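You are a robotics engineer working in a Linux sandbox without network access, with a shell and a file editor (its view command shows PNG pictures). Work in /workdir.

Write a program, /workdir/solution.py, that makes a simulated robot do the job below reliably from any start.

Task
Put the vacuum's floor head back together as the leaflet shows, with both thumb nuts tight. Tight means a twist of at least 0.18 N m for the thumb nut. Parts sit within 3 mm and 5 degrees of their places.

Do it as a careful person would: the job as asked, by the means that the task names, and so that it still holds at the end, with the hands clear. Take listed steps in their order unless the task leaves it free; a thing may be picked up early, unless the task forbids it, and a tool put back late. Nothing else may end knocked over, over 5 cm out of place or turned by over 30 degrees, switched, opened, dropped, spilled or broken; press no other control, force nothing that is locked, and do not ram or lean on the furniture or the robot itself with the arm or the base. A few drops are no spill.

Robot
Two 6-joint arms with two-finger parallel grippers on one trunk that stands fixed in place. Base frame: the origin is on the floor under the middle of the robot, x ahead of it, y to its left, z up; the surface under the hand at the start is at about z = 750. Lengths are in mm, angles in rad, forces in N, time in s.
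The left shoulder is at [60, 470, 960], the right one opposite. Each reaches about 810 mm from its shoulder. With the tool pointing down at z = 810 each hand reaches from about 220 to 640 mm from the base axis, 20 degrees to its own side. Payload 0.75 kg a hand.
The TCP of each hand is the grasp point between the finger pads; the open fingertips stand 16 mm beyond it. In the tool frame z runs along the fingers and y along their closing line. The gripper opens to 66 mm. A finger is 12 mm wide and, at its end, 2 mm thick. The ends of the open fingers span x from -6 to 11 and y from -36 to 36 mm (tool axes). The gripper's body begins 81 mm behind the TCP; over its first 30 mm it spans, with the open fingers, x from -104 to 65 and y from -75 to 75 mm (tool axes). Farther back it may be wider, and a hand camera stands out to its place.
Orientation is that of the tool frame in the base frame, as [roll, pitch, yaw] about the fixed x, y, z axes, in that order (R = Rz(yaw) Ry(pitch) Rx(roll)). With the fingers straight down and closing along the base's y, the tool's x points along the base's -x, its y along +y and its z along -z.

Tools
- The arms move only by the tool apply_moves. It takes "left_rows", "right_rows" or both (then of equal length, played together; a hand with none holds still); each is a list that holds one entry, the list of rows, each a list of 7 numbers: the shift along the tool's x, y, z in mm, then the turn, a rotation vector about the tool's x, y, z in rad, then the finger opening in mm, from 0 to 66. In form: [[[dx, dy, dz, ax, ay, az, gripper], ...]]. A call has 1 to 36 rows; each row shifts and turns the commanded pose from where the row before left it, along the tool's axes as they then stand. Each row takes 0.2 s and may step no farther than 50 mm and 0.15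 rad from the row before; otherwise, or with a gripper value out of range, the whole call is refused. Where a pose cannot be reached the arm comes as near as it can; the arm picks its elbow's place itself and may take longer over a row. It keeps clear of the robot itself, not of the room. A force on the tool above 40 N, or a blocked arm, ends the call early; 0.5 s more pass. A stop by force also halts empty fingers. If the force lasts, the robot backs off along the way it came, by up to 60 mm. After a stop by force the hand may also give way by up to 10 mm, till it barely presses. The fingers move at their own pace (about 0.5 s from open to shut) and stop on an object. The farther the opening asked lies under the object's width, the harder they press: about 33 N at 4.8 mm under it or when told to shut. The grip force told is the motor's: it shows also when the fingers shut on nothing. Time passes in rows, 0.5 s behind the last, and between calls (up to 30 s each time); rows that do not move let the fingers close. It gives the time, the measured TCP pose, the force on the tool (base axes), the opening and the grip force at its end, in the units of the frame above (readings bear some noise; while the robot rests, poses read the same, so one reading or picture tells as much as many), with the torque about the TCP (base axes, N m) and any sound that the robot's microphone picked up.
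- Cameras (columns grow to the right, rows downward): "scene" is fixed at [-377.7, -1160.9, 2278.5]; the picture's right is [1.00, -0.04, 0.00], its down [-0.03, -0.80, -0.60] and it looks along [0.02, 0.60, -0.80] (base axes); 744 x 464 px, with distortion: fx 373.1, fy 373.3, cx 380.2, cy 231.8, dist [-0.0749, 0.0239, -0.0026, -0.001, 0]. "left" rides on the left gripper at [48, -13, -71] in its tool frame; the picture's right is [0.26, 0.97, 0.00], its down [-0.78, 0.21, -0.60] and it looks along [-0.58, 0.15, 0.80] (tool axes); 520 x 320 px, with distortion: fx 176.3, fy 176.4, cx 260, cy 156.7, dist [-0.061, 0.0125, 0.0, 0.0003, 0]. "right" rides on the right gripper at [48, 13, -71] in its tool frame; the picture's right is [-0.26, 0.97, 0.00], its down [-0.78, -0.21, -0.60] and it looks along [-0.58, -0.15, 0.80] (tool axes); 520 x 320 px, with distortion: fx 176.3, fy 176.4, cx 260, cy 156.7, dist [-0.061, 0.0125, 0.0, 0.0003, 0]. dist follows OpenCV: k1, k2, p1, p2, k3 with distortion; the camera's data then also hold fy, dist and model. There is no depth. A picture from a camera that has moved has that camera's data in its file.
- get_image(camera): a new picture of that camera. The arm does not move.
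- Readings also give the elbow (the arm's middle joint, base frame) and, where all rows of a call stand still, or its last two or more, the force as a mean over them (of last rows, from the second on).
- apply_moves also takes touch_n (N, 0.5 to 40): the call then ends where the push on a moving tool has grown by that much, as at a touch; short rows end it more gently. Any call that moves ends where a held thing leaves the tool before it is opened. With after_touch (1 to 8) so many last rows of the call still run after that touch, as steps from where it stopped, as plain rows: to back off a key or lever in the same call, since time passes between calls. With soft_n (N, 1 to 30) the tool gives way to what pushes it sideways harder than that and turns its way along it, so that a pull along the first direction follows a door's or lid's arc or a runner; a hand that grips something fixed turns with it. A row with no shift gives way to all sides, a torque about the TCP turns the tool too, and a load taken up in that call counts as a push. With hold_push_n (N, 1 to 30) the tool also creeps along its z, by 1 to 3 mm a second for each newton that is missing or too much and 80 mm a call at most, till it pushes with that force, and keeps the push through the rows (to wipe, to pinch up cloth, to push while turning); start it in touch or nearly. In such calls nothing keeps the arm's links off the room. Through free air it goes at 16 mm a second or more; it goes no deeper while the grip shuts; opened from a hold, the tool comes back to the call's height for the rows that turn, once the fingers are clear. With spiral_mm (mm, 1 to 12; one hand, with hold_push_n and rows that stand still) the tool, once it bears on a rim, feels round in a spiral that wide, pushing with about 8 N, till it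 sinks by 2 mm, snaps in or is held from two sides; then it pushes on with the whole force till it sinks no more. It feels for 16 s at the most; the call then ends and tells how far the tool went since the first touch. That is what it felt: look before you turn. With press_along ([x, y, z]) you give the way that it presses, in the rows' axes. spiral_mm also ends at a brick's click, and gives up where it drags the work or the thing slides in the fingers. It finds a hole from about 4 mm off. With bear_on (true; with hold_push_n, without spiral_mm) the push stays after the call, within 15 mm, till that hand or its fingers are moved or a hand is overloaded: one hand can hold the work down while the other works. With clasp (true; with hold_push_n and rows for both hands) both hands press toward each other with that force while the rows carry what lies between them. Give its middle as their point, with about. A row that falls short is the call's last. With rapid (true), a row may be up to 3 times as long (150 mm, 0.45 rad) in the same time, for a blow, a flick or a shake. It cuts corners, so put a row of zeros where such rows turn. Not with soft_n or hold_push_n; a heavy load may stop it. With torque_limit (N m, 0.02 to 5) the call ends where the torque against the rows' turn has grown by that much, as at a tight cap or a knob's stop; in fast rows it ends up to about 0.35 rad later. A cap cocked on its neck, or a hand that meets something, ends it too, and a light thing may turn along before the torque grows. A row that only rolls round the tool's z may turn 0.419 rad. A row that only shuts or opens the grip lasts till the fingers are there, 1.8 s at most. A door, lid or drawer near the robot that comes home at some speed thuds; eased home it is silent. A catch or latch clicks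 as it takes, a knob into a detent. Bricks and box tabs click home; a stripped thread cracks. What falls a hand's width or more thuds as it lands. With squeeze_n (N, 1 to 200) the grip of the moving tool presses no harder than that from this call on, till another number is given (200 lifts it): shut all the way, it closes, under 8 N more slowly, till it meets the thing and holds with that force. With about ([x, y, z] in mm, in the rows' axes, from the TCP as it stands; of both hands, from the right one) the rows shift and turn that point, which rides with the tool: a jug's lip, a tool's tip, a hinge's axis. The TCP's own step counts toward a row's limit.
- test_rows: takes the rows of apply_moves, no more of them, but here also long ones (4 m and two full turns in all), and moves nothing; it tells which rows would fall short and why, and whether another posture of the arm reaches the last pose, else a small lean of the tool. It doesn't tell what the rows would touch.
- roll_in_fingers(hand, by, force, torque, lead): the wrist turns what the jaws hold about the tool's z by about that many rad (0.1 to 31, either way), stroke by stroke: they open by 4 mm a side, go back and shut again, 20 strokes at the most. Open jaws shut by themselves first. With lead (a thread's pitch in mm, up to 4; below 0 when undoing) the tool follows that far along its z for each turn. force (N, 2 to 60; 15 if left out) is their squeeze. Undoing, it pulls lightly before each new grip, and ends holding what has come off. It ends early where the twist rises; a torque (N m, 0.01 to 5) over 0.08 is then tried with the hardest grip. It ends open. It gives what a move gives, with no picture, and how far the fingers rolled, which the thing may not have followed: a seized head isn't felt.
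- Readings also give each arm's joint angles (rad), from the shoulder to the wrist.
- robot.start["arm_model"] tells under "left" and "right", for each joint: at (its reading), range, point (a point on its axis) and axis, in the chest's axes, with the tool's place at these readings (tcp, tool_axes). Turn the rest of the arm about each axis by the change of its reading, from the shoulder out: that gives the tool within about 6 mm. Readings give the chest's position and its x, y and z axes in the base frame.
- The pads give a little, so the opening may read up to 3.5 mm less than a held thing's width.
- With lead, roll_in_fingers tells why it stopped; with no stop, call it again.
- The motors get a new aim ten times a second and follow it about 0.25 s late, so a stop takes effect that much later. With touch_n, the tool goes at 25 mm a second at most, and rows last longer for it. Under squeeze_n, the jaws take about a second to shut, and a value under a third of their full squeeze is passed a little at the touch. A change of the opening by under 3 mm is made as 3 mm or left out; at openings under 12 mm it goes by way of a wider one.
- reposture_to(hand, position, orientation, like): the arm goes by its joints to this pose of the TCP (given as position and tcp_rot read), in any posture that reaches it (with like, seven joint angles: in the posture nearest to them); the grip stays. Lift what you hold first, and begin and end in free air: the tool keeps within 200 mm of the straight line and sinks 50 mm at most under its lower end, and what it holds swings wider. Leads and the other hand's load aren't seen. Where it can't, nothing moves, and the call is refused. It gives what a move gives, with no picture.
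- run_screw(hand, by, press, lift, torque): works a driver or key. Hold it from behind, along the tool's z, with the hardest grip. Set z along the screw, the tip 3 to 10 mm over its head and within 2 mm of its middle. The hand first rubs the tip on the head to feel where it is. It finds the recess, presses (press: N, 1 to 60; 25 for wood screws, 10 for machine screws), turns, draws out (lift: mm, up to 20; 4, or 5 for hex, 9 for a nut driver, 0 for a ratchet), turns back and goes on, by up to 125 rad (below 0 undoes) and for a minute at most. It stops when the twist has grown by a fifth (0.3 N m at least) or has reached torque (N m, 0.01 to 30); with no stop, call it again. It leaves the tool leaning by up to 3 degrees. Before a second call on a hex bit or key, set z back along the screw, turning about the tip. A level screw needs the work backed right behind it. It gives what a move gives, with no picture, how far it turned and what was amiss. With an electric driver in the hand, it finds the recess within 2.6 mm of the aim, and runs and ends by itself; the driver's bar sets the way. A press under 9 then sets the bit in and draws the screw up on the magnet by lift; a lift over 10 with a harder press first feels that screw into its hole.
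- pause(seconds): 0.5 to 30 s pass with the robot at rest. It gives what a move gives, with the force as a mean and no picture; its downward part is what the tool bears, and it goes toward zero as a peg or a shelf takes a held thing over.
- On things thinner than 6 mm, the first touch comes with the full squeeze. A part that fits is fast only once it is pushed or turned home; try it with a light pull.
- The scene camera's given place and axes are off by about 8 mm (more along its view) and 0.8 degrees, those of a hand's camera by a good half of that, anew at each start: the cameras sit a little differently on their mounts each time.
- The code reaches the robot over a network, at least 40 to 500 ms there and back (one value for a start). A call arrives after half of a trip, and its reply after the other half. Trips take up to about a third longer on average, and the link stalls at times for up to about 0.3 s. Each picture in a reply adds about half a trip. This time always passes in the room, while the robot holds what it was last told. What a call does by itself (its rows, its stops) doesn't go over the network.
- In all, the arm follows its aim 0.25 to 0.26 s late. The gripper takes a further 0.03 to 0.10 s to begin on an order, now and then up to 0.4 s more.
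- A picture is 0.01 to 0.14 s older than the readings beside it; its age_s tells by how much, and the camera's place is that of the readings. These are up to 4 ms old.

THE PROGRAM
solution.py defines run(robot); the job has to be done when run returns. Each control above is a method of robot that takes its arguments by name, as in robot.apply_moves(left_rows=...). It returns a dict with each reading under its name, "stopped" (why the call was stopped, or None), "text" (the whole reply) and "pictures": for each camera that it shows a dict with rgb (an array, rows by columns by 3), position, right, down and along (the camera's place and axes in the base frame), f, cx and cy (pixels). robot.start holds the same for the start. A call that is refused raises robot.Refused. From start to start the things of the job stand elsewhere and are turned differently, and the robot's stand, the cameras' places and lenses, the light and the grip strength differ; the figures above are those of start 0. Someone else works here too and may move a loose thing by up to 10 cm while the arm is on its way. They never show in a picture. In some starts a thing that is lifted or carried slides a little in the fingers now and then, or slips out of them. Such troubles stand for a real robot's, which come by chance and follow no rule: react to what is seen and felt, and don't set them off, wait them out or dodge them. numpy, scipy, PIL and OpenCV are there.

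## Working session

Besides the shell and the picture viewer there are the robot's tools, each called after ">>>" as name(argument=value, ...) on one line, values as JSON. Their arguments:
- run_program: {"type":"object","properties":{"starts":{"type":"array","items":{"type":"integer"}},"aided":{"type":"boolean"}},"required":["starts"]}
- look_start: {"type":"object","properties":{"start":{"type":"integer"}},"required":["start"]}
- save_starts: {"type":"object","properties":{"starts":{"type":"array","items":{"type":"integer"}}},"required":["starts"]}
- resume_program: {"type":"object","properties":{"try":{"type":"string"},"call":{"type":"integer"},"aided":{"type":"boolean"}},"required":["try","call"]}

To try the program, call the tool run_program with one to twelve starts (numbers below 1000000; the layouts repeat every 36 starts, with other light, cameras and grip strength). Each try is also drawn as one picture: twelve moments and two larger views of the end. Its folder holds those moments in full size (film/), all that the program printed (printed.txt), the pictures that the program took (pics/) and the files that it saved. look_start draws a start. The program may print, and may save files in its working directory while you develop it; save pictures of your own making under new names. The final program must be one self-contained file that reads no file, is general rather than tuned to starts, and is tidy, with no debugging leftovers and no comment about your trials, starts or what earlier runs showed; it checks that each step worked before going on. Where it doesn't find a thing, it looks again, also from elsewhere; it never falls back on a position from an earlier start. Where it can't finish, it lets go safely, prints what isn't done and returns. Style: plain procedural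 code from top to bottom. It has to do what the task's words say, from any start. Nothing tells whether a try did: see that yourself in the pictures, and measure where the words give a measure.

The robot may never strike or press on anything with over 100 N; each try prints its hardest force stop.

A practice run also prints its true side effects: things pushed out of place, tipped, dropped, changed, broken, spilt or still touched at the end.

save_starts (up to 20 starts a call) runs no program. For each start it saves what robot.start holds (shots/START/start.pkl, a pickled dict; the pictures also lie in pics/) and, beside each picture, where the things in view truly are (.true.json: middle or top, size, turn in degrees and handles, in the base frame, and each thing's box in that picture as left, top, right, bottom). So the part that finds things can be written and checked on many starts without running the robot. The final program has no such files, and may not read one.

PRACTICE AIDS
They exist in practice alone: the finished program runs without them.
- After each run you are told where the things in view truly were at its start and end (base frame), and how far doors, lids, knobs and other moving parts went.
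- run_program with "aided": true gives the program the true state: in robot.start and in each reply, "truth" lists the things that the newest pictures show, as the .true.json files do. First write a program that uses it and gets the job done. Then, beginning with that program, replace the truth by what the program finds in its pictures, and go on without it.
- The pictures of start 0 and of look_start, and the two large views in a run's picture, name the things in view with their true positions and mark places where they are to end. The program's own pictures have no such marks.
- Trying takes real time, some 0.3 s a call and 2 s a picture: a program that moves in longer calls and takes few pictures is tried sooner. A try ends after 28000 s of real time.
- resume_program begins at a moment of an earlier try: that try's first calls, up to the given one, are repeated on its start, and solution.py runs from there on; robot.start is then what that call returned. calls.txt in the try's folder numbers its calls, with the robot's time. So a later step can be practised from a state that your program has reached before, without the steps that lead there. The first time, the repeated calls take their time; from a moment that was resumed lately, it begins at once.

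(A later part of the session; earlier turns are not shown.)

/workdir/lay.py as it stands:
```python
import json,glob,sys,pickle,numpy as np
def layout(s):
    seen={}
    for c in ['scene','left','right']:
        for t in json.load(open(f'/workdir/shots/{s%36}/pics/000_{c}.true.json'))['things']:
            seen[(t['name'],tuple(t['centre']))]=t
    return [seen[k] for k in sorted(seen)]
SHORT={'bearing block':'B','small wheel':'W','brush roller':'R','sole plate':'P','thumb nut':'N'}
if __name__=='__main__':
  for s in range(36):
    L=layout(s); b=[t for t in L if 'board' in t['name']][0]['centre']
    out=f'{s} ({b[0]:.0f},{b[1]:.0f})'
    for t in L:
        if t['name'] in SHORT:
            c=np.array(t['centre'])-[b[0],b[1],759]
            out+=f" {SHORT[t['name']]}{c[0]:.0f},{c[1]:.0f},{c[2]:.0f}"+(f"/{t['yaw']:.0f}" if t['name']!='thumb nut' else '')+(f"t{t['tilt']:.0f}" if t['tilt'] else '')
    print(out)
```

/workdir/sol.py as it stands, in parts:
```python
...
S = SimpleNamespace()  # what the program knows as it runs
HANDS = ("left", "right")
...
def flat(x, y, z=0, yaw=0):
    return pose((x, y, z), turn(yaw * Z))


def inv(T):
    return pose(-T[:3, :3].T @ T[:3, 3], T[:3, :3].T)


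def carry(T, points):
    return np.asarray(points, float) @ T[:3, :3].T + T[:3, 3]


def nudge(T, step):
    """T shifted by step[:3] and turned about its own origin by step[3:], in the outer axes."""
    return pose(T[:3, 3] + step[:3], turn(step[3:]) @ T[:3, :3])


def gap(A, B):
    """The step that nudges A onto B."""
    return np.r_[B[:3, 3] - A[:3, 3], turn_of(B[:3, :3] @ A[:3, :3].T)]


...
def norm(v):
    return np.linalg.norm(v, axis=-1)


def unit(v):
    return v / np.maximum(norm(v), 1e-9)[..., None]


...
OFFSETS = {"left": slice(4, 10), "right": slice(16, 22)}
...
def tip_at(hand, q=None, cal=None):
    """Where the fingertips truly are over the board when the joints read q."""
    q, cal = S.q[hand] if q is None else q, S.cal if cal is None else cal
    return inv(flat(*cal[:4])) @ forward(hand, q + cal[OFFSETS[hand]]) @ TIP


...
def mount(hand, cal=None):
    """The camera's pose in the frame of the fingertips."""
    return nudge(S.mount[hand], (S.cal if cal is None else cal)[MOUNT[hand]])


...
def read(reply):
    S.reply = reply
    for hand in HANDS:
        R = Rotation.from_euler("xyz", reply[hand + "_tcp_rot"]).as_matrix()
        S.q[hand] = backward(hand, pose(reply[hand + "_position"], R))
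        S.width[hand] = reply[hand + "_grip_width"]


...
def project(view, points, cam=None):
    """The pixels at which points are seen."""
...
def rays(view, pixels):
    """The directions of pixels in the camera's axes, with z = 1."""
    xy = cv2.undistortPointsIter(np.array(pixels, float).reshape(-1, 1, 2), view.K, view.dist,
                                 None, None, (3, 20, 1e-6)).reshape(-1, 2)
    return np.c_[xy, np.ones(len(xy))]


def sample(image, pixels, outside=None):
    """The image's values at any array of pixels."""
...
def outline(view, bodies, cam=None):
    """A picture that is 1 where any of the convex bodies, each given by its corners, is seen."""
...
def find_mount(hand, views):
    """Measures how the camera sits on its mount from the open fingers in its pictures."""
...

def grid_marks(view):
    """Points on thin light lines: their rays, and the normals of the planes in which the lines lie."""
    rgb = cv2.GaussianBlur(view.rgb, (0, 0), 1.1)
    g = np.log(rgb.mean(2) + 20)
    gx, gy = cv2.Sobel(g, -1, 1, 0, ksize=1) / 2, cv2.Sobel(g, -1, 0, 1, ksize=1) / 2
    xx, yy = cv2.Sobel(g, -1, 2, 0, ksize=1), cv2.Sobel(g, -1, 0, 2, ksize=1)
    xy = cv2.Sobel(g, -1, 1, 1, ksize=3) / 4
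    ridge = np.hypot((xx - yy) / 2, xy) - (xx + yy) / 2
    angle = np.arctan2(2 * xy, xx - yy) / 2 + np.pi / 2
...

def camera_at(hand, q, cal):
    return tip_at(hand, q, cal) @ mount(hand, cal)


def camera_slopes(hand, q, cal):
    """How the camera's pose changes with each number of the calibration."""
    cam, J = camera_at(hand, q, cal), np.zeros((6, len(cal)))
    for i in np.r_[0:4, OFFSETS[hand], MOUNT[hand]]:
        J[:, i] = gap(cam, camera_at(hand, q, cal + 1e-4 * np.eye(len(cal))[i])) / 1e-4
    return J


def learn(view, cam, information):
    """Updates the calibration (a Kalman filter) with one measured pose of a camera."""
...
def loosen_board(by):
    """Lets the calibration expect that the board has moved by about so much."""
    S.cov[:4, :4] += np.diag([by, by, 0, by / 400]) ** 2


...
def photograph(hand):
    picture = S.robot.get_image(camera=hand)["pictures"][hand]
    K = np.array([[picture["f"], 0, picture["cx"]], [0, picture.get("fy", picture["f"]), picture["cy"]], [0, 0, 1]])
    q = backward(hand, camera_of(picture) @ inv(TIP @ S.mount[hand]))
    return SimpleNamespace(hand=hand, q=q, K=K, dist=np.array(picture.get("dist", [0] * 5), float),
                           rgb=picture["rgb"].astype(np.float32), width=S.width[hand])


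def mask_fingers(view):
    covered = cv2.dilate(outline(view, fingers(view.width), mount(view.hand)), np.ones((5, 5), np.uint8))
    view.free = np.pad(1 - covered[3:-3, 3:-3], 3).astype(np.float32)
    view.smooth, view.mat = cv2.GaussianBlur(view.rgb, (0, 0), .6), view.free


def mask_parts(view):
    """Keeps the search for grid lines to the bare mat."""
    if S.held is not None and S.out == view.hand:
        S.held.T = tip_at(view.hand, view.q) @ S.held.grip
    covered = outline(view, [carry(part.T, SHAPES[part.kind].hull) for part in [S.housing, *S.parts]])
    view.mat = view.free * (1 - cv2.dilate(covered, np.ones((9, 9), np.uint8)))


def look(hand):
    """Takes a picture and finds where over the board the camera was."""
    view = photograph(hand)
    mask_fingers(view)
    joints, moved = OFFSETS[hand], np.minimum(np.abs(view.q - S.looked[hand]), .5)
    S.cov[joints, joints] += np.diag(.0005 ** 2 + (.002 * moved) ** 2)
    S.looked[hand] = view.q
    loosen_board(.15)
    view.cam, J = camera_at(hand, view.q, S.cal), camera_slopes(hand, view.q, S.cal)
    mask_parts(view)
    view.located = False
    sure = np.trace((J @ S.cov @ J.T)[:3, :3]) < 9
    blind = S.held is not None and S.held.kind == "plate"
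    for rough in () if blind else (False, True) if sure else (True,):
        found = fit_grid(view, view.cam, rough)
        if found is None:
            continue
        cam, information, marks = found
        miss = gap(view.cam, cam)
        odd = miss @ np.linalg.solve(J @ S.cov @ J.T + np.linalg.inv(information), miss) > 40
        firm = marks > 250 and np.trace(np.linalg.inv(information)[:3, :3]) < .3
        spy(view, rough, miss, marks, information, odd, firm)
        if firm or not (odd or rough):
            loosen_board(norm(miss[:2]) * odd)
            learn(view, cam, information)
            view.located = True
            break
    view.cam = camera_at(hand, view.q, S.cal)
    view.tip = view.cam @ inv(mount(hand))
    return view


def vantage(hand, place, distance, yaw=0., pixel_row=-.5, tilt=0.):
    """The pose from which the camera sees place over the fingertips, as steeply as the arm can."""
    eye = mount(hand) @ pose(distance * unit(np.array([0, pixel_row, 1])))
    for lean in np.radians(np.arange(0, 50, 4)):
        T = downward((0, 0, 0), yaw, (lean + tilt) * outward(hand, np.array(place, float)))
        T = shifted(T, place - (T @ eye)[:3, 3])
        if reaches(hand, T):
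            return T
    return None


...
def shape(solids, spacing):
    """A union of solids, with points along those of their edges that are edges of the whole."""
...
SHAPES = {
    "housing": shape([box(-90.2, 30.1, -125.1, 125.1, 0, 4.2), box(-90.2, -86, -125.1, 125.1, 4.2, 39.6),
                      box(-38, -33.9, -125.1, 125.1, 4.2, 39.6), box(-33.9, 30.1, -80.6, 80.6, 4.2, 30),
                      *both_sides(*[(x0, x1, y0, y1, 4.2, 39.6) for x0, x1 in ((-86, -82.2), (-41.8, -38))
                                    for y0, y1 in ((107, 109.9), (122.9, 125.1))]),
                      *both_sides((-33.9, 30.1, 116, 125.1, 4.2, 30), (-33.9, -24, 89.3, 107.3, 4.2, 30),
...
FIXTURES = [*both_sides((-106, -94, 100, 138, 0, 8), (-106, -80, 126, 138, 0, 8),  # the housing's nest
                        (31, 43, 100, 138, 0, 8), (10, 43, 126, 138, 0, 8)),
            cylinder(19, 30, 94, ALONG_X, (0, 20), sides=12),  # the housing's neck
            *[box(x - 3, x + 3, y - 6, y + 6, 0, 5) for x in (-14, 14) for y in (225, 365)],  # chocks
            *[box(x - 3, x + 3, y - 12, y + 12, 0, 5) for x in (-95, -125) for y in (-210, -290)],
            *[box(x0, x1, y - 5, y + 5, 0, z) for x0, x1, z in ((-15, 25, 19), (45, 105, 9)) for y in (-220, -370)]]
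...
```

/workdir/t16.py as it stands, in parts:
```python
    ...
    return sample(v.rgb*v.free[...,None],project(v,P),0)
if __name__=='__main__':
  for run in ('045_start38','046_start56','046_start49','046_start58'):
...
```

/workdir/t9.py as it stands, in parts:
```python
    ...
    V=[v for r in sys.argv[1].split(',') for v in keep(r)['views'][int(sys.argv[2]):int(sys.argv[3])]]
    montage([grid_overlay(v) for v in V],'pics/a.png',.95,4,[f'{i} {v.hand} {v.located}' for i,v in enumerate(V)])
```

```bash
cd /workdir; mkdir -p old/v5; cp src/*.py old/v5/; python - <<'E'
s=open('src/c_cam.py').read()
a=s.index('def grid_marks(view):'); b=s.index('def camera_at(hand, q, cal):')
new='''MAT = np.array([184., 434])  # half sizes of the mat within the board's wooden rim


def mat_lines():
    """The mat's grid lines and outline in short pieces: points on each, the way across it, and which are outline."""
    pieces = [(level * across + (start + np.linspace(1.5, 23.5, 12))[:, None] * along, across * (-1) ** (level < 0),
               abs(level) == half)
              for across, along, half, length in ((X, Y, *MAT), (Y, X, *MAT[::-1]))
              for level in [*np.arange(-400, 401, 50), -half, half] if abs(level) <= half
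              for start in np.arange(-425, 425, 25) if abs(start + 12.5) + 12.5 < length]
    return [np.array(column) for column in zip(*pieces)]


LINES, ACROSS, RIM = mat_lines()


def rough_camera(view, cov):
    """The camera's pose, within cov of its guess, that best explains where mat, wood and red housing are seen."""
    pixels = 6 * np.argwhere(view.free[::6, ::6] > 0)[:, ::-1]
    colour, ray = sample(view.smooth, pixels) + 10, rays(view, pixels).astype(np.float32)
    warm = np.clip((np.log(colour[:, 0] / colour[:, 2]) - .27) / .12, -1, 1)
    mat = np.where(warm > 0, -warm, -warm * (np.abs(colour[:, 1] - 112) < 70))
    red = np.where(colour[:, 0] > 2 * colour[:, 1:].max(1), 2, -np.abs(mat) * .7)

    def scores(errors):
        d = (Rotation.from_rotvec(errors[:, 3:]).as_matrix() @ view.cam[:3, :3]).astype(np.float32) @ ray.T
        place = (view.cam[:3, 3] + errors[:, :3]).astype(np.float32)[..., None]
        slope = d[:, :2] / np.maximum(-d[:, 2:], .05)

        def inside(x, z, half):
            hit = place[:, :2] + slope * (place[:, 2:] - z)
            return np.clip(np.minimum(half[0] - np.abs(hit[:, 0] - x), half[1] - np.abs(hit[:, 1])) / 5 + .5, 0, 1)

        housing = np.maximum.reduce([inside(-32, 0, (60, 125)), inside(-32, 30, (60, 125)), inside(-64, 40, (28, 125))])
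        return (inside(0, 0, MAT.astype(np.float32)) * (1 - housing)) @ mat + housing @ red

    dice, weight = np.random.default_rng(0), np.linalg.inv(cov)
    errors = dice.multivariate_normal(np.zeros(6), 1.5 * cov, 300 + 20 * int(min(np.sqrt(cov[0, 0]), 100)))
    for _ in range(16):
        total = np.concatenate([scores(errors[i:i + 200]) for i in range(0, len(errors), 200)])
        best = errors[np.argsort(((errors @ weight) * errors).sum(1) - total)[:20]]
        errors = np.r_[best[:5], dice.multivariate_normal(best[:10].mean(0), 1.6 * np.cov(best.T), 150)]
    return nudge(view.cam, best[0])


def lines_seen(view, cam, reach):
    """Looks across the pieces of the mat's lines in half pixels. Gives at each step where the line lies
    and how clear it is, and how the pieces' pixels move with the camera."""
    pixels, way = project(view, LINES, cam), unit(LINES - cam[:3, 3])
    seen = (sample(view.mat, pixels, 0) > .99) & (way @ cam[:3, 2] > .4) & (way[..., 2] < -.35)
    ok = seen.sum(1) >= 6
    points, pixels, weights = LINES[ok], pixels[ok], seen[ok] / seen[ok].sum(1, keepdims=True)
    normals = unit(np.gradient(pixels, axis=1)[..., ::-1] * [1, -1])
    normals *= np.sign(((project(view, points + ACROSS[ok, None], cam) - pixels) * normals).sum(2))[..., None]
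    J = np.stack([(((project(view, points, nudge(cam, 1e-4 * e)) - pixels) * normals).sum(2) * weights).sum(1) / 1e-4
                  for e in np.eye(6)], 1)
    steps = np.arange(-reach - 3.5, reach + 3.51, .5)
    grey = sample(cv2.GaussianBlur(view.rgb.mean(2), (0, 0), .8), pixels[:, :, None] + steps[:, None] * normals[:, :, None])
    grey = (grey * weights[..., None]).sum(1)
    before, at, after = grey[:, :-12], grey[:, 6:-6], grey[:, 12:]
    ridge, level = at - (before + after) / 2, 20 + (before + after) / 2
    noise = .3 + 1.5 * np.median(np.abs(ridge)) if ok.any() else 1
    clear = np.clip(((ridge - .4 * np.abs(before - after)) / noise - 1) / 3, 0, 1) * (ridge < .5 * level)
    rise = grey[:, 8:-4] - grey[:, 4:-8]
    ridge, clear = np.where(RIM[ok, None], rise, ridge), np.where(RIM[ok, None], np.clip(rise / level * 5 - .3, 0, 1), clear)
    before, at, after = ridge[:, :-2], ridge[:, 1:-1], ridge[:, 2:]
    offsets = steps[7:-7] + np.clip(.25 * (before - after) / np.minimum(before - 2 * at + after, -1e-6), -.5, .5)
    return offsets, clear[:, 1:-1] * ((at >= after) & (at > before)), J, RIM[ok]


def best_shift(clear, J, cov):
    """The error, of about the covariance cov, that moves most points onto clear marks; J tells how they move."""
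    clear, middle = np.pad(clear.astype(np.float32), ((0, 0), (8, 8))), clear.shape[1] // 2 + 8
    dice, weight = np.random.default_rng(0), np.linalg.inv(cov)
    errors = np.r_[np.zeros((1, 6)), dice.normal(size=(3000, 6)) @ np.linalg.cholesky(cov).T]
    for blur, keep in ((2, 60), (1.4, 60), (1.1, 20), (.8, 5), (.6, 1)):
        support = np.minimum(cv2.GaussianBlur(clear, (17, 1), 2 * blur) * blur * 5, 1)
        columns = np.clip(np.round(2 * errors @ J.T + middle).astype(int), 0, 2 * middle)
        scores = support[np.arange(len(J)), columns].mean(1) - .004 * ((errors @ weight) * errors).sum(1)
        best = errors[np.argsort(-scores)[:keep]]
        stride = np.linalg.cholesky(np.linalg.inv(9 * weight + 2 * J.T @ J / len(J) / blur ** 2))
        errors = np.r_[best, np.repeat(best, 900 // keep, 0) + dice.normal(size=(900, 6)) @ stride.T]
    return best[0]


def nearest_marks(offsets, clear, reach):
    """For each point the offset and the clearness of the best mark nearby."""
    nearest = np.arange(len(clear)), (clear * np.exp(-.5 * (offsets / (.6 * reach)) ** 2)).argmax(1)
    return offsets[nearest], clear[nearest]


def fit_mat(view, cam, cov, pixels=None):
    """The camera's pose by the mat's lines, within cov of the guess cam, which may be known to be right to so many pixels.

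    Gives the pose, its information matrix, how many pieces bear it out and what share they are."""
    _, clear, J, _ = lines_seen(view, cam, 24)
    if len(J) < 5:
        return cam, np.eye(6), 0, 0
    weight = np.linalg.inv(cov) + (J.T @ J / len(J) / pixels ** 2 if pixels else 0)
    error = best_shift(clear, J, np.linalg.inv(weight))
    for reach in (3, 2, 1.5, 1.5, 1.5):
        offsets, clear, J, rim = lines_seen(view, nudge(cam, error), reach)
        off, clear = nearest_marks(offsets, clear, reach)
        JW = J.T * clear / (1 + (off / (.4 * reach)) ** 2) ** 2 / (np.where(rim, .4, .2) * reach) ** 2
        information = JW @ J + np.diag([1e-4] * 3 + [1] * 3)
        measured = error + np.linalg.solve(information, JW @ off)
        error = np.linalg.solve(information + weight, information @ measured)
    borne = clear * np.exp(-(off / .8) ** 2)
    view.dbg = (rim.sum(), borne[rim].sum(), (~rim).sum(), borne[~rim].sum())
    return nudge(cam, measured), information, borne.sum(), borne.sum() / max(len(J), 1)


'''
s=s[:a]+new+s[b:]
a=s.index('def mask_parts(view):'); b=s.index('def vantage(')
s=s[:a]+'''def mask_parts(view):
    """Keeps the search for the mat's lines to where nothing stands on it."""
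    if S.held is not None and S.out == view.hand:
        S.held.T = tip_at(view.hand, view.q) @ S.held.grip
    covered = outline(view, [carry(part.T, SHAPES[part.kind].hull) for part in [S.housing, *S.parts]]
                      + [solid.corners for solid in FIXTURES])
    view.mat = view.free * (1 - cv2.dilate(covered, np.ones((7, 7), np.uint8)))


def locate(view):
    """Finds where over the board the camera was, and learns from it."""
    hand = view.hand
    joints, moved = OFFSETS[hand], np.minimum(np.abs(view.q - S.looked[hand]), .5)
    S.cov[joints, joints] += np.diag(.0005 ** 2 + (.002 * moved) ** 2)
    S.looked[hand] = view.q
    loosen_board(.15)
    guess, J = camera_at(hand, view.q, S.cal), camera_slopes(hand, view.q, S.cal)
    cov, slid = J @ S.cov @ J.T, J[:, :4] @ np.diag([4, 4, .5, .01]) ** 2 @ J[:, :4].T
    view.cam, view.located = guess, False
    lost = np.trace(cov[:3, :3]) > 50
    if lost:
        view.cam = rough_camera(view, cov)
    mask_parts(view)
    if S.held is None or S.held.kind != "plate":
        cam, information, count, share = fit_mat(view, view.cam, 2 * cov + slid, 5 * lost)
        miss = gap(guess, cam)
        odd = miss @ np.linalg.solve(cov + np.linalg.inv(information), miss)
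        spy(view, lost, miss, count, share, information, odd)
        view.located = count > 20 and share > .5 or count > 6 and share > .2 and odd < 40
        if view.located:
            loosen_board(norm(miss[:2]) * (odd > 40))
            learn(view, cam, information)
    view.cam = camera_at(hand, view.q, S.cal)
    view.tip = view.cam @ inv(mount(hand))
    return view


def look(hand):
    view = photograph(hand)
    mask_fingers(view)
    return locate(view)


'''+s[b:]
open('src/c_cam.py','w').write(s)
E
cat > t18.py <<'E'
from dv import *
import sol
def replay(run,loud=True,skip=(0,8),order=None):
    K=keep(run); V=K['views']; cal=K['cal'].copy()
    S.out=S.held=None; S.housing,S.parts=SimpleNamespace(kind='housing',T=flat(-1.5,0)),[]
    S.cal=np.r_[520,0,759,np.zeros(25)]; S.cov=np.diag(np.r_[80,80,2,.05,np.tile([.025]*6+[4]*3+[.006]*3,2)]**2)
    S.width={h:66 for h in HANDS}; S.looked={}
    def spy(view,lost,miss,count,share,info,odd):
        view.info=(lost,count,share,odd,miss)
        if loud: print('  ',view.i,view.hand[0],int(lost),miss[:3].round(1),(miss[3:]*1000).round(),f'n {count:.0f} sh {share:.2f} odd {odd:.0f}',np.round(view.dbg))
    sol.spy=spy; out=[]
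    for h,base in zip(HANDS,(0,8)):
        W=[v for v in V if v.hand==h]; S.width[h]=W[0].width; find_mount(h,W); S.looked[h]=W[6].q
        for i in order or (6,5,4,3,2,1,7):
            if i>=len(W): continue
            v=W[i]; v.i=base+i; mask_fingers(v); locate(v); out.append(v)
    K['views']=out; K['cal']=S.cal.copy(); return K
if __name__=='__main__':
    for run in sys.argv[1:]:
        t=time.time(); K=replay(run); print(run,S.cal[:4],S.cal[4:10]*1000,S.cal[16:22]*1000,f'{time.time()-t:.1f}s')
E
python t18.py 045_start46 046_start51 045_start38
```

```text
   6 l 1 [25.9 52.2 -3. ] [-101.   12.   84.] n 39 sh 0.16 odd 17 [ 44.  37. 194.   2.]
   5 l 1 [25.1 53.1 -3.5] [-101.  -11.   93.] n 45 sh 0.16 odd 17 [ 43.  40. 238.   5.]
   4 l 1 [24.3 54.2 -3.8] [-98. -34.  99.] n 51 sh 0.20 odd 18 [ 51.  48. 202.   3.]
   3 l 0 [-9.6  6.5 -0.9] [  7. -15.  -3.] n 38 sh 0.18 odd 11 [ 40.  35. 175.   3.]
   2 l 0 [-10.2   0.5   0.3] [  6. -13.   0.] n 22 sh 0.11 odd 7 [ 25.  21. 168.   1.]
   1 l 0 [ -9.1 -13.   -1.4] [  1. -10. -12.] n 32 sh 0.18 odd 75 [ 30.  30. 144.   3.]
   7 l 1 [-14.9   0.8  -0.4] [-5.  3.  4.] n 37 sh 0.21 odd 5 [ 39.  34. 141.   3.]
   14 r 1 [ -6.1 -18.2  -0.1] [ 60.  -4. -23.] n 43 sh 0.14 odd 9 [ 50.  40. 247.   3.]
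   13 r 1 [ -8.5 -17.9  -0.2] [ 62. -12. -29.] n 44 sh 0.13 odd 10 [ 45.  41. 283.   2.]
   12 r 1 [ -7.4 -18.4  -0.6] [ 62. -14. -32.] n 46 sh 0.17 odd 12 [ 52.  44. 214.   1.]
   11 r 1 [-2.8 -9.6 -6.8] [ 29.   1. -37.] n 31 sh 0.16 odd 6 [ 39.  26. 153.   5.]
   10 r 1 [-10.3 -14.3   2.6] [ 50. -28. -24.] n 16 sh 0.10 odd 4 [ 22.  16. 146.   0.]
   9 r 1 [-19.1   5.9  20.1] [ 33. -36. -21.] n 31 sh 0.18 odd 5 [ 30.  23. 143.   8.]
   15 r 1 [ -3.7 -13.3  -0.3] [ 51.   0. -16.] n 33 sh 0.14 odd 6 [ 41.  31. 198.   2.]
045_start46 [487.59 -63.22 759.84  -0.02] [ 11.71   4.17 -17.8  -87.69 -40.32 -50.88] [0. 0. 0. 0. 0. 0.] 3.5s
   6 l 1 [33.6 53.8  1.9] [ -5.  21. 101.] n 41 sh 0.17 odd 4 [ 47.  38. 189.   3.]
   5 l 1 [32.7 51.9  2. ] [ -3.  16. 102.] n 43 sh 0.15 odd 4 [ 45.  39. 241.   4.]
   4 l 1 [29.5 51.5  2.7] [ -4.  11. 101.] n 49 sh 0.18 odd 4 [ 54.  47. 211.   2.]
   3 l 1 [34.1 43.6  2.2] [  8.  -7. 101.] n 27 sh 0.12 odd 4 [ 40.  25. 180.   2.]
   2 l 1 [33.3 46.8  1.7] [ 3. -9. 99.] n 17 sh 0.10 odd 3 [ 21.  16. 147.   1.]
   1 l 1 [32.9 46.6  1.7] [-12.  -1. 100.] n 29 sh 0.16 odd 3 [ 31.  28. 149.   1.]
   7 l 1 [26.5 51.8 -0.3] [-18.  13.  97.] n 30 sh 0.16 odd 4 [ 36.  28. 153.   2.]
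   14 r 1 [20.8 42.3 -0.6] [ 77.  17. -10.] n 33 sh 0.11 odd 9 [ 50.  31. 243.   3.]
   13 r 1 [19.5 50.6 -2.6] [ 86.  -0. -20.] n 37 sh 0.11 odd 12 [ 44.  34. 279.   3.]
   12 r 1 [41.9 42.9 -1.3] [ 92.  37. -24.] n 46 sh 0.17 odd 18 [ 53.  43. 208.   2.]
   11 r 1 [46.8 65.3 -5.1] [ 55.  88. -32.] n 31 sh 0.15 odd 19 [ 41.  16. 163.  15.]
   10 r 1 [32.5 46.6  5.7] [ 63.  30. -24.] n 19 sh 0.11 odd 8 [ 23.  18. 144.   1.]
   9 r 1 [34.5 44.7  5.6] [66. 31. -7.] n 21 sh 0.14 odd 9 [ 25.  21. 121.   1.]
   15 r 1 [ 17.1  76.5 -23.4] [32. 55. -6.] n 30 sh 0.13 odd 10 [ 38.   6. 198.  23.]
046_start51 [520.   0. 759.   0.] [0. 0. 0. 0. 0. 0.] [0. 0. 0. 0. 0. 0.] 4.3s
   6 l 1 [33.  48.8 -0.8] [-12. -21.   6.] n 43 sh 0.18 odd 1 [ 45.  37. 196.   6.]
   5 l 1 [36.4 49.8 -0. ] [ -9. -15.   4.] n 40 sh 0.14 odd 1 [ 42.  35. 240.   5.]
   4 l 1 [36.6 49.1  0.7] [  0. -15.   3.] n 45 sh 0.18 odd 1 [ 50.  42. 201.   3.]
   3 l 1 [31.1 48.8 -1.8] [ -7. -32.   1.] n 40 sh 0.19 odd 2 [ 39.  35. 172.   5.]
   2 l 1 [30.7 49.4 -1.3] [ -5. -34.   2.] n 24 sh 0.14 odd 2 [ 21.  20. 146.   4.]
   1 l 1 [31.7 47.6 -1.5] [  1. -31.   5.] n 32 sh 0.20 odd 2 [ 30.  30. 136.   3.]
   7 l 1 [34.4 46.9  0.5] [-14. -15.   6.] n 34 sh 0.18 odd 1 [ 38.  30. 145.   4.]
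   14 r 1 [36.5 48.2  0. ] [ 73.  15. -30.] n 37 sh 0.13 odd 9 [ 51.  32. 237.   5.]
   13 r 1 [29.4 45.5 -1. ] [ 70. -18. -33.] n 47 sh 0.14 odd 8 [ 48.  41. 280.   6.]
   12 r 1 [30.4 45.1 -1. ] [ 60. -29. -36.] n 48 sh 0.19 odd 7 [ 51.  46. 206.   2.]
   11 r 1 [48.4 71.1 -2.2] [ 66.  53. -40.] n 33 sh 0.16 odd 14 [ 41.  18. 168.  15.]
   10 r 1 [27.2 49.1  3.3] [ 68. -27. -25.] n 19 sh 0.11 odd 6 [ 21.  16. 146.   2.]
   9 r 1 [32.1 78.4 18.4] [ 25.  -2. -40.] n 26 sh 0.15 odd 5 [ 29.  25. 140.   1.]
   15 r 1 [30.7 46.9 -0.1] [ 74.  11. -20.] n 32 sh 0.14 odd 8 [ 42.  28. 193.   4.]
045_start38 [520.   0. 759.   0.] [0. 0. 0. 0. 0. 0.] [0. 0. 0. 0. 0. 0.] 4.5s
```

```bash
cd /workdir; python - <<'E'
s=open('src/c_cam.py').read()
s=s.replace("def lines_seen(view, cam, reach):","def lines_seen(view, cam):").replace("steps = np.arange(-reach - 3.5, reach + 3.51, .5)","steps = np.arange(-25, 25.1, .5)")
s=s.replace("lines_seen(view, cam, 24)","lines_seen(view, cam)").replace("lines_seen(view, nudge(cam, error), reach)","lines_seen(view, nudge(cam, error))")
open('src/c_cam.py','w').write(s)
E
python t18.py 045_start46 046_start51 045_start38
```

```text
   6 l 1 [25.2 53.  -3.6] [-103.    9.   82.] n 52 sh 0.22 odd 18 [ 43.  35. 197.  16.]
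   5 l 0 [ 6.  -0.5  0.3] [-0.  2. -2.] n 64 sh 0.22 odd 7 [ 43.  40. 243.  23.]
   4 l 0 [ 1.4  0.4 -1. ] [-4.  3. -2.] n 65 sh 0.25 odd 6 [ 51.  48. 203.  17.]
   3 l 0 [-2.5  2.2 -1.3] [  0. -13.  -4.] n 55 sh 0.24 odd 10 [ 40.  33. 188.  21.]
   2 l 0 [-0.8 -0.3 -0.4] [-1. -3.  1.] n 50 sh 0.27 odd 3 [ 25.  19. 163.  31.]
   1 l 0 [ 1.8 -9.6 -1.5] [  0.   4. -12.] n 93 sh 0.54 odd 358 [ 30.  29. 143.  64.]
   7 l 0 [-0.2  9.5  1. ] [ 2. -5. 18.] n 40 sh 0.21 odd 346 [ 41.  34. 149.   6.]
   14 r 1 [-0.3 -8.5 -0.8] [59. -2. -7.] n 46 sh 0.15 odd 7 [ 50.  40. 246.   6.]
   13 r 1 [ 0.4 -9.3 -1. ] [ 61.  -6. -13.] n 46 sh 0.14 odd 9 [ 43.  40. 284.   6.]
   12 r 1 [ 6.5 -9.8 -1.8] [ 62.  -1. -15.] n 47 sh 0.18 odd 10 [ 52.  44. 211.   3.]
   11 r 1 [-2.7 -0.9  1.7] [ 39. -12. -19.] n 33 sh 0.16 odd 2 [ 40.  29. 160.   3.]
   10 r 1 [-3.3 -2.8  0.8] [ 39. -24. -14.] n 23 sh 0.13 odd 3 [ 22.  16. 148.   7.]
   9 r 1 [ 1.  20.7 16.9] [ 13.   1. -17.] n 30 sh 0.18 odd 10 [ 29.  25. 138.   5.]
   15 r 1 [-0.2 -7.2 -1.2] [53.  2.  1.] n 35 sh 0.15 odd 6 [ 40.  31. 195.   5.]
045_start46 [488.98 -54.69 759.05  -0.01] [  2.41   6.88 -15.79 -78.43 -40.93 -63.38] [0. 0. 0. 0. 0. 0.] 3.3s
   6 l 1 [31.9 57.5  1.8] [ -6.  17. 102.] n 45 sh 0.19 odd 4 [ 47.  39. 188.   6.]
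   5 l 1 [31.7 51.9  1.9] [ -3.  13. 102.] n 52 sh 0.18 odd 4 [ 45.  39. 241.  13.]
   4 l 1 [30.3 51.6  1.9] [ -3.  13. 102.] n 59 sh 0.22 odd 4 [ 54.  45. 210.  14.]
   3 l 0 [-16.1  13.7  -1.1] [ -1. -17.  -2.] n 40 sh 0.18 odd 16 [ 40.  22. 174.  17.]
   2 l 0 [-17.5   3.3  -1.3] [  4. -20.  -0.] n 38 sh 0.22 odd 19 [ 21.  15. 155.  23.]
   1 l 0 [-1.6 -1.8 -0.8] [ 1. -4. -0.] n 48 sh 0.27 odd 6 [ 31.  27. 150.  21.]
   7 l 0 [-0.8  1.2 -0.1] [-1. -2. -1.] n 33 sh 0.18 odd 2 [ 39.  30. 150.   3.]
   14 r 1 [-13.1 -14.1  -1.3] [ 78.  38. -23.] n 38 sh 0.13 odd 16 [ 51.  33. 245.   5.]
   13 r 1 [-17.5  -9.5  -3. ] [ 85.  19. -33.] n 40 sh 0.12 odd 16 [ 46.  35. 279.   5.]
   12 r 1 [-15.3 -12.   -4.2] [ 92.  10. -37.] n 44 sh 0.17 odd 19 [ 53.  43. 209.   2.]
   11 r 1 [ 6.8  5.5 -2.9] [ 54.  99. -44.] n 35 sh 0.17 odd 22 [ 40.  21. 166.  14.]
   10 r 1 [-10.7  -7.1   3.6] [ 61.  29. -36.] n 24 sh 0.14 odd 9 [ 23.  18. 144.   6.]
   9 r 1 [-11.1 -12.6   3.3] [ 69.  23. -18.] n 29 sh 0.20 odd 11 [ 25.  19. 125.  10.]
   15 r 1 [-39.1  -4.9 -10.2] [ 32.  51. -26.] n 32 sh 0.13 odd 12 [ 41.   1. 213.  31.]
046_start51 [479.85 -55.3  757.46  -0.01] [ -8.83   2.65  -4.23  -1.98   4.38 -99.37] [0. 0. 0. 0. 0. 0.] 3.6s
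   6 l 1 [32.1 49.3 -1.2] [-13. -24.   5.] n 57 sh 0.24 odd 2 [ 45.  35. 196.  22.]
   5 l 0 [ 0.1 -0.3  0.4] [ 0.  2. -0.] n 58 sh 0.20 odd 1 [ 42.  35. 244.  23.]
   4 l 0 [ 1.6 -0.9  0.1] [0. 4. 0.] n 60 sh 0.24 odd 3 [ 49.  41. 202.  18.]
   3 l 0 [-1.5  2.5 -1.3] [ 4. -8. -2.] n 66 sh 0.30 odd 6 [ 39.  32. 178.  33.]
   2 l 0 [-0.4 -0.1 -0.2] [ 1. -1.  0.] n 61 sh 0.37 odd 0 [ 21.  18. 146.  43.]
   1 l 0 [ 0.3  0.2 -0.6] [ 1.  2. -1.] n 103 sh 0.61 odd 2 [ 30.  29. 140.  74.]
   7 l 0 [ 1.2 -0.2  0.3] [-0.  1. -0.] n 35 sh 0.19 odd 2 [ 36.  27. 147.   8.]
   14 r 1 [10.8  0.1 -0.3] [ 73.  15. -21.] n 39 sh 0.13 odd 10 [ 51.  32. 236.   7.]
   13 r 1 [ 5.2 -2.4 -1.2] [ 69. -17. -25.] n 49 sh 0.15 odd 9 [ 48.  41. 281.   8.]
   12 r 1 [ 6.3 -2.8 -1.3] [ 60. -30. -28.] n 49 sh 0.19 odd 8 [ 51.  46. 207.   3.]
   11 r 1 [14.9 17.4 -8.9] [ 81.  24. -30.] n 29 sh 0.14 odd 18 [ 41.  21. 166.   8.]
   10 r 1 [3.3 3.2 1.5] [ 60. -26. -23.] n 24 sh 0.15 odd 6 [ 21.  16. 147.   8.]
   9 r 1 [4.3 0.1 1.4] [ 61. -28. -13.] n 30 sh 0.20 odd 6 [ 27.  22. 126.   8.]
   15 r 1 [ 3.3 -1.2 -0.6] [ 74.  10. -12.] n 40 sh 0.17 odd 8 [ 42.  28. 193.  12.]
045_start38 [492.32 -47.73 758.75   0.01] [  2.72  -1.75   3.91   9.96 -21.45  -7.89] [0. 0. 0. 0. 0. 0.] 3.2s
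```

```bash
cd /workdir; cat > t19.py <<'E'
from t18 import *
def prof(view,cam):
    pixels, way = project(view, LINES, cam), unit(LINES - cam[:3, 3])
    seen = (sample(view.mat, pixels, 0) > .99) & (way @ cam[:3, 2] > .4) & (way[..., 2] < -.35)
    ok = (seen.sum(1) >= 6)&~RIM
    points, pixels, weights = LINES[ok], pixels[ok], seen[ok] / seen[ok].sum(1, keepdims=True)
    normals = unit(np.gradient(pixels, axis=1)[..., ::-1] * [1, -1])
    steps = np.arange(-12, 12.1, .5)
    grey = sample(cv2.GaussianBlur(view.rgb.mean(2), (0, 0), .8), pixels[:, :, None] + steps[:, None] * normals[:, :, None])
    grey = (grey * weights[..., None]).sum(1)
    before, at, after = grey[:, :-12], grey[:, 6:-6], grey[:, 12:]
    dist=norm(points[:,6]-cam[:3,3]); o=np.argsort(dist)
    return (at-(before+after)/2)[o],dist[o]
ims=[]
for run,idx in (('045_start38',(5,2)),('045_start46',(5,2,13,10)),('046_start51',(5,2))):
    K=replay(run,False)
    for v in K['views']:
        if v.i in idx:
            cam=fit_mat(v,v.cam,np.diag([20,20,20,.1,.1,.1])**2,0)[0] if v.located else fit_mat(v,rough_camera(v,np.diag([20,20,20,.1,.1,.1])**2),np.diag([20,20,20,.1,.1,.1])**2,5)[0]
            r,d=prof(v,cam); print(run,v.i,np.percentile(np.abs(r),[25,50]),np.median(r[:40],0)[12:25],d[::40].round())
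            im=np.clip(128+r*25,0,255).astype(np.uint8); im=np.pad(im,((0,300-len(im)),(0,2))); ims.append(cv2.resize(im,None,fx=5,fy=3,interpolation=cv2.INTER_NEAREST))
cv2.imwrite('pics/a.png',np.hstack(ims))
E
python t19.py
```

```text
045_start38 5 [0.66 1.92] [-2.9  -2.71 -1.33  0.46  2.39  4.68  6.39  5.22  3.4   1.17 -0.56 -1.95 -2.42] [285. 305. 326. 356. 542. 693. 801.]
045_start38 2 [0.46 1.26] [-2.23 -1.98 -0.96  0.44  2.25  4.06  4.8   4.28  2.94  1.26 -0.44 -1.82 -2.37] [285. 306. 339. 380.]
045_start46 5 [0.44 1.15] [-1.84 -1.3  -0.37  1.05  2.49  3.68  4.03  3.57  2.39  0.84 -0.65 -1.69 -2.07] [285. 306. 327. 356. 546. 701. 807.]
045_start46 2 [0.4  1.07] [-1.84 -1.49 -0.66  0.77  2.61  3.88  4.24  3.76  2.57  1.03 -0.39 -1.2  -1.59] [288. 310. 341. 381. 555.]
045_start46 13 [0.4  0.99] [-0.99 -0.89 -0.68 -0.47 -0.31 -0.26 -0.28 -0.21 -0.14 -0.17 -0.11 -0.11  0.02] [289. 308. 333. 394. 580. 673. 738. 815.]
045_start46 10 [0.41 0.97] [-1.19 -0.55  0.07  0.96  1.86  2.47  2.73  2.51  1.94  1.05  0.23 -0.48 -0.83] [291. 315. 349. 396.]
046_start51 5 [0.47 1.25] [-1.53 -1.28 -0.41  0.58  1.69  2.51  3.02  2.78  1.97  0.8  -0.22 -0.96 -1.53] [289. 307. 331. 377. 560. 711.]
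046_start51 2 [0.41 1.07] [-1.9  -1.39 -0.44  0.81  2.21  3.2   3.4   3.16  2.2   0.95 -0.31 -1.22 -1.64] [290. 307. 338. 368.]
```

View /workdir/pics/a.png

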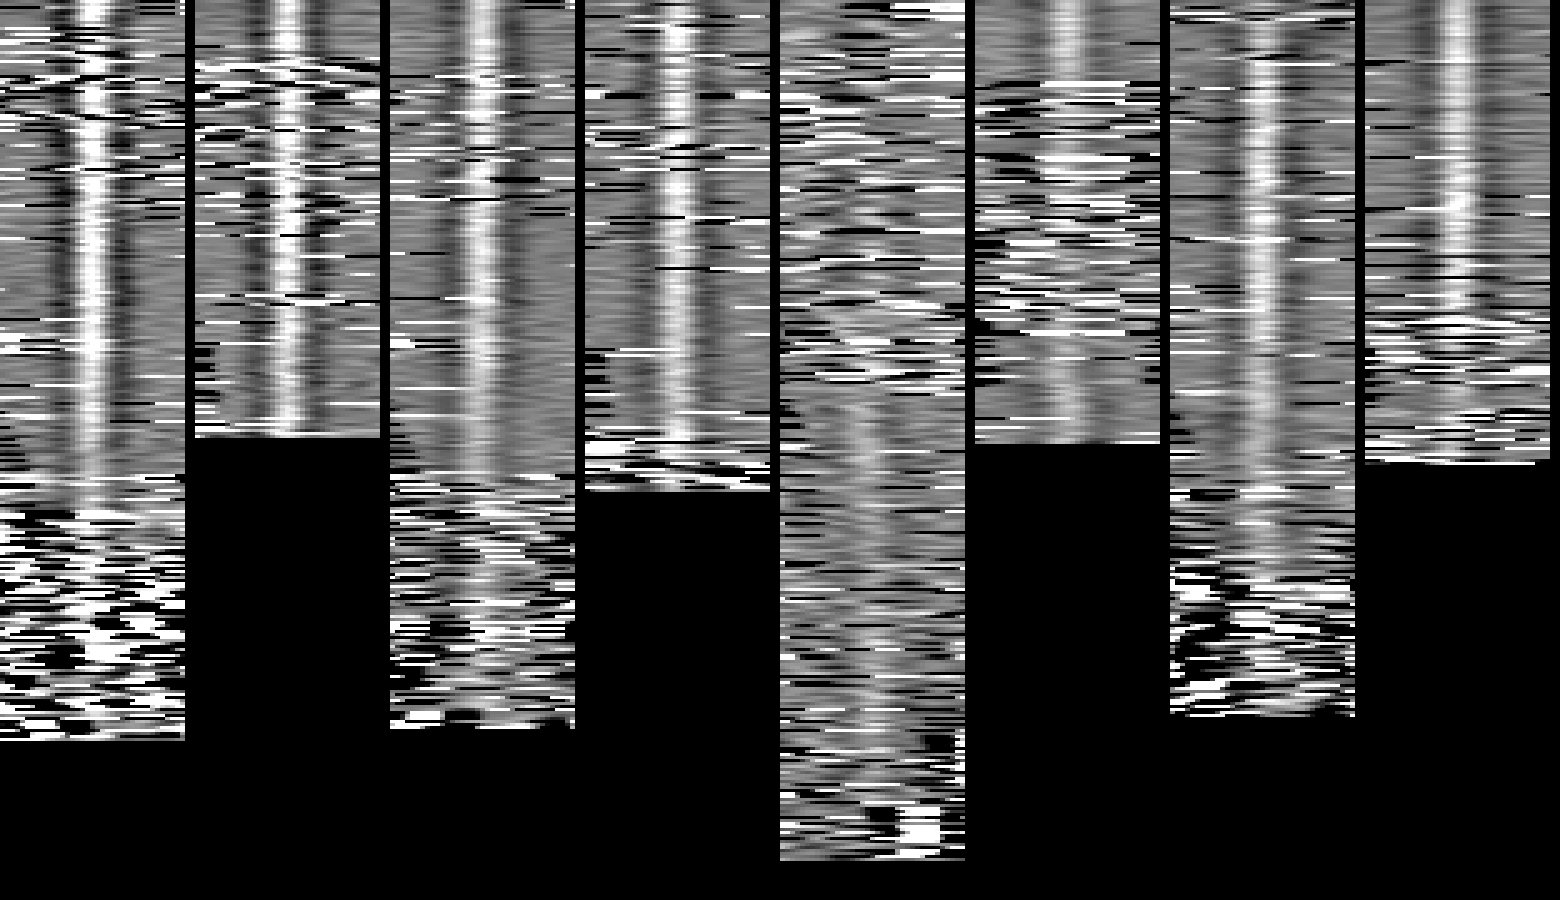

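```bash
cd /workdir; python - <<'E'
s=open('src/c_cam.py').read()
a=s.index('    grey = (grey * weights[..., None]).sum(1)'); b=s.index('    rise = grey[:, 8:-4]')
s=s[:a]+'''    grey, squares = [(values * weights[..., None]).sum(1) for values in (grey, grey ** 2)]
    before, at, after = grey[:, :-12], grey[:, 6:-6], grey[:, 12:]
    ridge, level = at - (before + after) / 2, 20 + (before + after) / 2
    even = (squares - grey ** 2)[:, 6:-6] < (.08 * level) ** 2
    clear = np.clip((ridge - .3 * np.abs(before - after)) / level * 70 - .4, 0, 1) * even * (ridge < .5 * level)
'''+s[b:]
s=s.replace("    ok = seen.sum(1) >= 6\n","    ok = (seen.sum(1) >= 6) & (RIM | (norm(LINES[:, 6] - cam[:3, 3]) < 480))\n")
open('src/c_cam.py','w').write(s)
E
python t18.py 045_start46 046_start51 045_start38
```

```text
   6 l 1 [26.  52.8 -3.5] [-102.   12.   81.] n 107 sh 0.67 odd 18 [ 44.  33. 116.  74.]
   5 l 0 [ 5.8 -0.7  0.1] [ 2.  0. -2.] n 132 sh 0.69 odd 6 [ 43.  37. 149.  95.]
   4 l 0 [ 0.3 -0.5 -0.7] [ 1.  0. -3.] n 126 sh 0.68 odd 6 [ 51.  36. 134.  90.]
   3 l 0 [-1.2  0.5 -0.1] [-0. -9. -3.] n 120 sh 0.56 odd 6 [ 40.  30. 176.  91.]
   2 l 0 [-0.   0.2  0.1] [0. 0. 1.] n 107 sh 0.64 odd 1 [ 25.  16. 144.  91.]
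   1 l 0 [ 1.6 -9.2 -1.6] [  1.   4. -13.] n 135 sh 0.79 odd 388 [ 30.  28. 141. 107.]
   7 l 0 [1.  9.7 0.5] [-1. -4. 15.] n 65 sh 0.52 odd 348 [40. 27. 87. 38.]
   14 r 1 [ -7.6 -20.    0. ] [ 59.   0. -22.] n 80 sh 0.47 odd 10 [ 50.  39. 118.  41.]
   13 r 0 [ 2.7 -0.3 -0.2] [4. 2. 0.] n 79 sh 0.43 odd 13 [ 45.  35. 140.  44.]
   12 r 0 [ 1.7  0.3 -1. ] [ 4.  1. -1.] n 68 sh 0.39 odd 15 [ 52.  37. 124.  31.]
   11 r 0 [ 3.1 -2.2 -0.3] [-11.  -6.   6.] n 74 sh 0.38 odd 37 [ 40.  16. 154.  58.]
   10 r 0 [-1.6  1.2 -0.3] [-0. -5.  0.] n 60 sh 0.37 odd 8 [ 23.   7. 137.  53.]
   9 r 0 [-1.4  1.4 -1.8] [-1. -2. -3.] n 70 sh 0.43 odd 20 [ 28.  19. 136.  51.]
   15 r 0 [-5.1  0.1 -1.2] [-3. -6. -2.] n 66 sh 0.41 odd 35 [ 40.  27. 120.  39.]
045_start46 [493.43 -55.91 762.47  -0.01] [ 19.92  -2.31 -11.92 -77.28 -36.41 -58.47] [-29.89 -11.86   5.25  41.67 -13.35 -16.25] 2.2s
   6 l 1 [30.9 51.7  1.4] [ -5.  15. 101.] n 95 sh 0.62 odd 4 [ 46.  37. 107.  58.]
   5 l 0 [10.7 -1.7  0.3] [ 4.  0. -1.] n 104 sh 0.56 odd 14 [ 45.  36. 139.  67.]
   4 l 0 [-0.1 -0.9  0.1] [ 3.  2. -1.] n 115 sh 0.59 odd 4 [ 54.  40. 141.  75.]
   3 l 0 [-2.1  1.3 -1.1] [ -0. -12.  -3.] n 96 sh 0.43 odd 7 [ 40.  22. 186.  75.]
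   2 l 0 [-0.7 -0.5 -0.3] [ 2. -3.  1.] n 76 sh 0.46 odd 2 [ 21.  13. 144.  63.]
   1 l 0 [-0.8 -0.4 -0.7] [ 2. -3. -0.] n 97 sh 0.58 odd 3 [ 31.  25. 137.  72.]
   7 l 0 [-1.   0.6 -0.2] [ 1. -3. -1.] n 61 sh 0.49 odd 4 [40. 28. 86. 33.]
   14 r 1 [ -4. -12.   0.] [ 76.  52. -16.] n 71 sh 0.44 odd 18 [ 51.  33. 112.  38.]
   13 r 0 [ 2.2 -0.5 -0. ] [0. 2. 2.] n 67 sh 0.36 odd 9 [ 46.  32. 140.  35.]
   12 r 0 [ 3.6 -0.  -0.7] [1. 9. 1.] n 69 sh 0.41 odd 14 [ 53.  38. 118.  31.]
   11 r 0 [-0.3 -0.5  1. ] [-11.  -9.   4.] n 70 sh 0.35 odd 23 [ 41.  22. 161.  48.]
   10 r 0 [-1.1  1.  -0.5] [-2. -1. -1.] n 65 sh 0.40 odd 6 [ 23.  12. 138.  53.]
   9 r 0 [-1.2  1.1 -1. ] [-2. -1. -4.] n 61 sh 0.41 odd 15 [ 25.  19. 123.  43.]
   15 r 0 [-2.9 -0.2  1. ] [ 2. -3. -3.] n 68 sh 0.43 odd 24 [ 41.  24. 115.  44.]
046_start51 [485.91 -47.1  760.61   0.  ] [  6.45  -6.55   3.5   -1.37   9.23 -98.8 ] [-27.84  -3.32 -13.39  79.56  25.07 -18.93] 2.2s
   6 l 1 [33.1 48.9 -1. ] [-12. -21.   5.] n 116 sh 0.74 odd 1 [ 45.  36. 112.  81.]
   5 l 0 [ 0.2 -0.5  0.3] [ 2.  1. -0.] n 132 sh 0.69 odd 1 [ 42.  33. 149.  98.]
   4 l 0 [ 0.2 -0.6 -0. ] [1. 0. 0.] n 121 sh 0.67 odd 1 [ 49.  38. 131.  83.]
   3 l 0 [-1.2  2.9 -1. ] [ 4. -7. -2.] n 124 sh 0.60 odd 8 [ 39.  29. 169.  94.]
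   2 l 0 [-0.5  0.1 -0.2] [ 0. -1.  0.] n 106 sh 0.65 odd 1 [ 21.  17. 141.  89.]
   1 l 0 [-0.3  0.5 -0.6] [ 1.  0. -0.] n 125 sh 0.75 odd 2 [ 30.  29. 137.  96.]
   7 l 0 [ 0.2 -0.6 -0.1] [-1. -2.  0.] n 72 sh 0.58 odd 4 [36. 25. 87. 46.]
   14 r 1 [ 2.2 -1.1 -1.5] [ 72.  -3. -22.] n 68 sh 0.42 odd 8 [ 51.  31. 112.  37.]
   13 r 0 [ 2.4 -0.2 -0.1] [-0.  5.  2.] n 78 sh 0.42 odd 8 [ 48.  39. 137.  39.]
   12 r 0 [ 1.8 -0.2 -1.2] [1. 5. 1.] n 76 sh 0.44 odd 10 [ 51.  44. 120.  32.]
   11 r 0 [-0.1 -0.9 -0. ] [-5. -9.  1.] n 84 sh 0.41 odd 8 [ 40.  25. 164.  59.]
   10 r 0 [ 0.1  0.9 -0.2] [ 0. -1. -0.] n 57 sh 0.36 odd 5 [ 21.  11. 138.  45.]
   9 r 0 [ 0.4  1.4 -0.1] [-0.  0. -4.] n 74 sh 0.47 odd 22 [ 27.  20. 128.  53.]
   15 r 0 [-1.5 -0.5  0.3] [ 1.  0. -1.] n 74 sh 0.49 odd 12 [ 41.  23. 112.  51.]
045_start38 [492.16 -45.41 759.26   0.01] [  5.88  -3.93   5.71   9.01 -20.3   -4.58] [-12.57   2.   -13.73  50.2  -24.57  10.73] 2.2s
```

```bash
cd /workdir; sed -i 's/np.where(rim, .4, .2) \* reach/np.where(rim, 1, .25) * reach/' src/c_cam.py; python - <<'E'
from t18 import *
K=replay('045_start46',True,order=(0,1,2,3,4,5,6,7))
for v in K['views'][:8]: print(v.i,v.q)
print(os.listdir('runs/045_start46')); print(open('runs/045_start46/calls.txt').read()[:1500])
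E
```

```text
   0 l 1 [33.8 39.3  2. ] [-104.  -11.   45.] n 82 sh 0.84 odd 18 [31. 30. 67. 52.]
   1 l 0 [-1.9  4.1  0.2] [ 3. -0.  3.] n 133 sh 0.77 odd 49 [ 30.  26. 143. 107.]
   2 l 0 [-2.2 10.7  1. ] [ 1. -5. 12.] n 102 sh 0.62 odd 171 [ 25.  15. 140.  87.]
   3 l 0 [-1.   3.1 -1.6] [ 1. -4. -2.] n 118 sh 0.57 odd 7 [ 40.  28. 167.  90.]
   4 l 0 [-1.  -1.4 -0.4] [-4.  3.  1.] n 120 sh 0.64 odd 6 [ 51.  29. 136.  90.]
   5 l 0 [0.7 0.2 0.1] [0. 2. 3.] n 130 sh 0.66 odd 4 [ 44.  32. 152.  98.]
   6 l 0 [0.8 0.7 0.1] [0. 1. 1.] n 106 sh 0.66 odd 3 [ 46.  31. 115.  75.]
   7 l 0 [ 1.3  0.4 -0.3] [ 1. -0. -1.] n 62 sh 0.49 odd 8 [39. 23. 87. 39.]
   8 r 1 [ -5.5 -19.2   1.3] [ 46. -26. -10.] n 48 sh 0.56 odd 8 [28. 25. 59. 23.]
   9 r 0 [ 0.4 -0.3  1.1] [-6.  2. -1.] n 68 sh 0.42 odd 17 [ 28.  17. 133.  51.]
   10 r 0 [-0.4 -1.1  0.8] [-2. -4.  0.] n 58 sh 0.38 odd 16 [ 22.   6. 132.  53.]
   11 r 0 [ 1.4 -1.4  0.1] [-1.  3.  0.] n 75 sh 0.37 odd 9 [ 40.  15. 163.  60.]
   12 r 0 [ 0.9 -0.7 -0.9] [11. -6. -1.] n 58 sh 0.32 odd 12 [ 53.  25. 130.  33.]
   13 r 0 [-1.9  0.1 -0.6] [ 1. -2. -2.] n 71 sh 0.38 odd 7 [ 47.  26. 139.  44.]
   14 r 0 [-2.  -0.4 -0.5] [ 2. -2.  0.] n 81 sh 0.48 odd 8 [ 50.  37. 119.  44.]
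   15 r 0 [-4.6  0.7 -1.9] [-3. -6. -1.] n 63 sh 0.39 odd 17 [ 41.  23. 120.  40.]
0 [-0.49  1.    0.28  0.07  1.64 -0.39]
1 [-0.55  0.93  0.38  0.08  1.81 -0.47]
2 [-0.67  0.47  1.19  0.08  1.52 -0.58]
3 [-0.85  0.15  1.67  0.08  1.36 -0.76]
4 [-0.27  0.35  1.39  0.07  1.46  1.39]
5 [-0.5   0.5   1.16  0.08  1.54  1.16]
6 [-0.71  0.71  0.8   0.08  1.63  0.95]
7 [-0.86  0.73  0.79  0.08  1.39  0.79]
['film', 'calls.txt', 'solution.py', 'keep.pkl', 'printed.txt', 'pics', 'log.pkl', 'film.png']
1 0.1 s get_image
2 4.0 s apply_moves
3 7.0 s apply_moves
4 7.2 s get_image
5 13.4 s apply_moves
6 13.7 s get_image
7 19.5 s apply_moves
8 19.8 s get_image
9 21.6 s apply_moves
10 21.9 s get_image
11 24.2 s apply_moves
12 24.4 s get_image
13 26.7 s apply_moves
14 26.9 s get_image
15 34.4 s apply_moves
16 34.6 s get_image
17 37.0 s apply_moves
18 37.2 s get_image
19 39.5 s apply_moves
20 39.7 s get_image
21 41.8 s apply_moves
22 42.0 s get_image
23 47.5 s apply_moves
24 50.6 s apply_moves
25 50.9 s get_image
26 57.5 s apply_moves
27 57.7 s get_image
28 63.8 s apply_moves
29 64.0 s get_image
30 65.9 s apply_moves
31 66.1 s get_image
32 68.4 s apply_moves
33 68.6 s get_image
34 71.0 s apply_moves
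35 71.2 s get_image
36 78.7 s apply_moves
37 78.9 s get_image
38 81.2 s apply_moves
39 81.5 s get_image
40 83.8 s apply_moves
41 84.0 s get_image
42 86.4 s apply_moves
43 86.6 s get_image
44 87.0 s get_image
```

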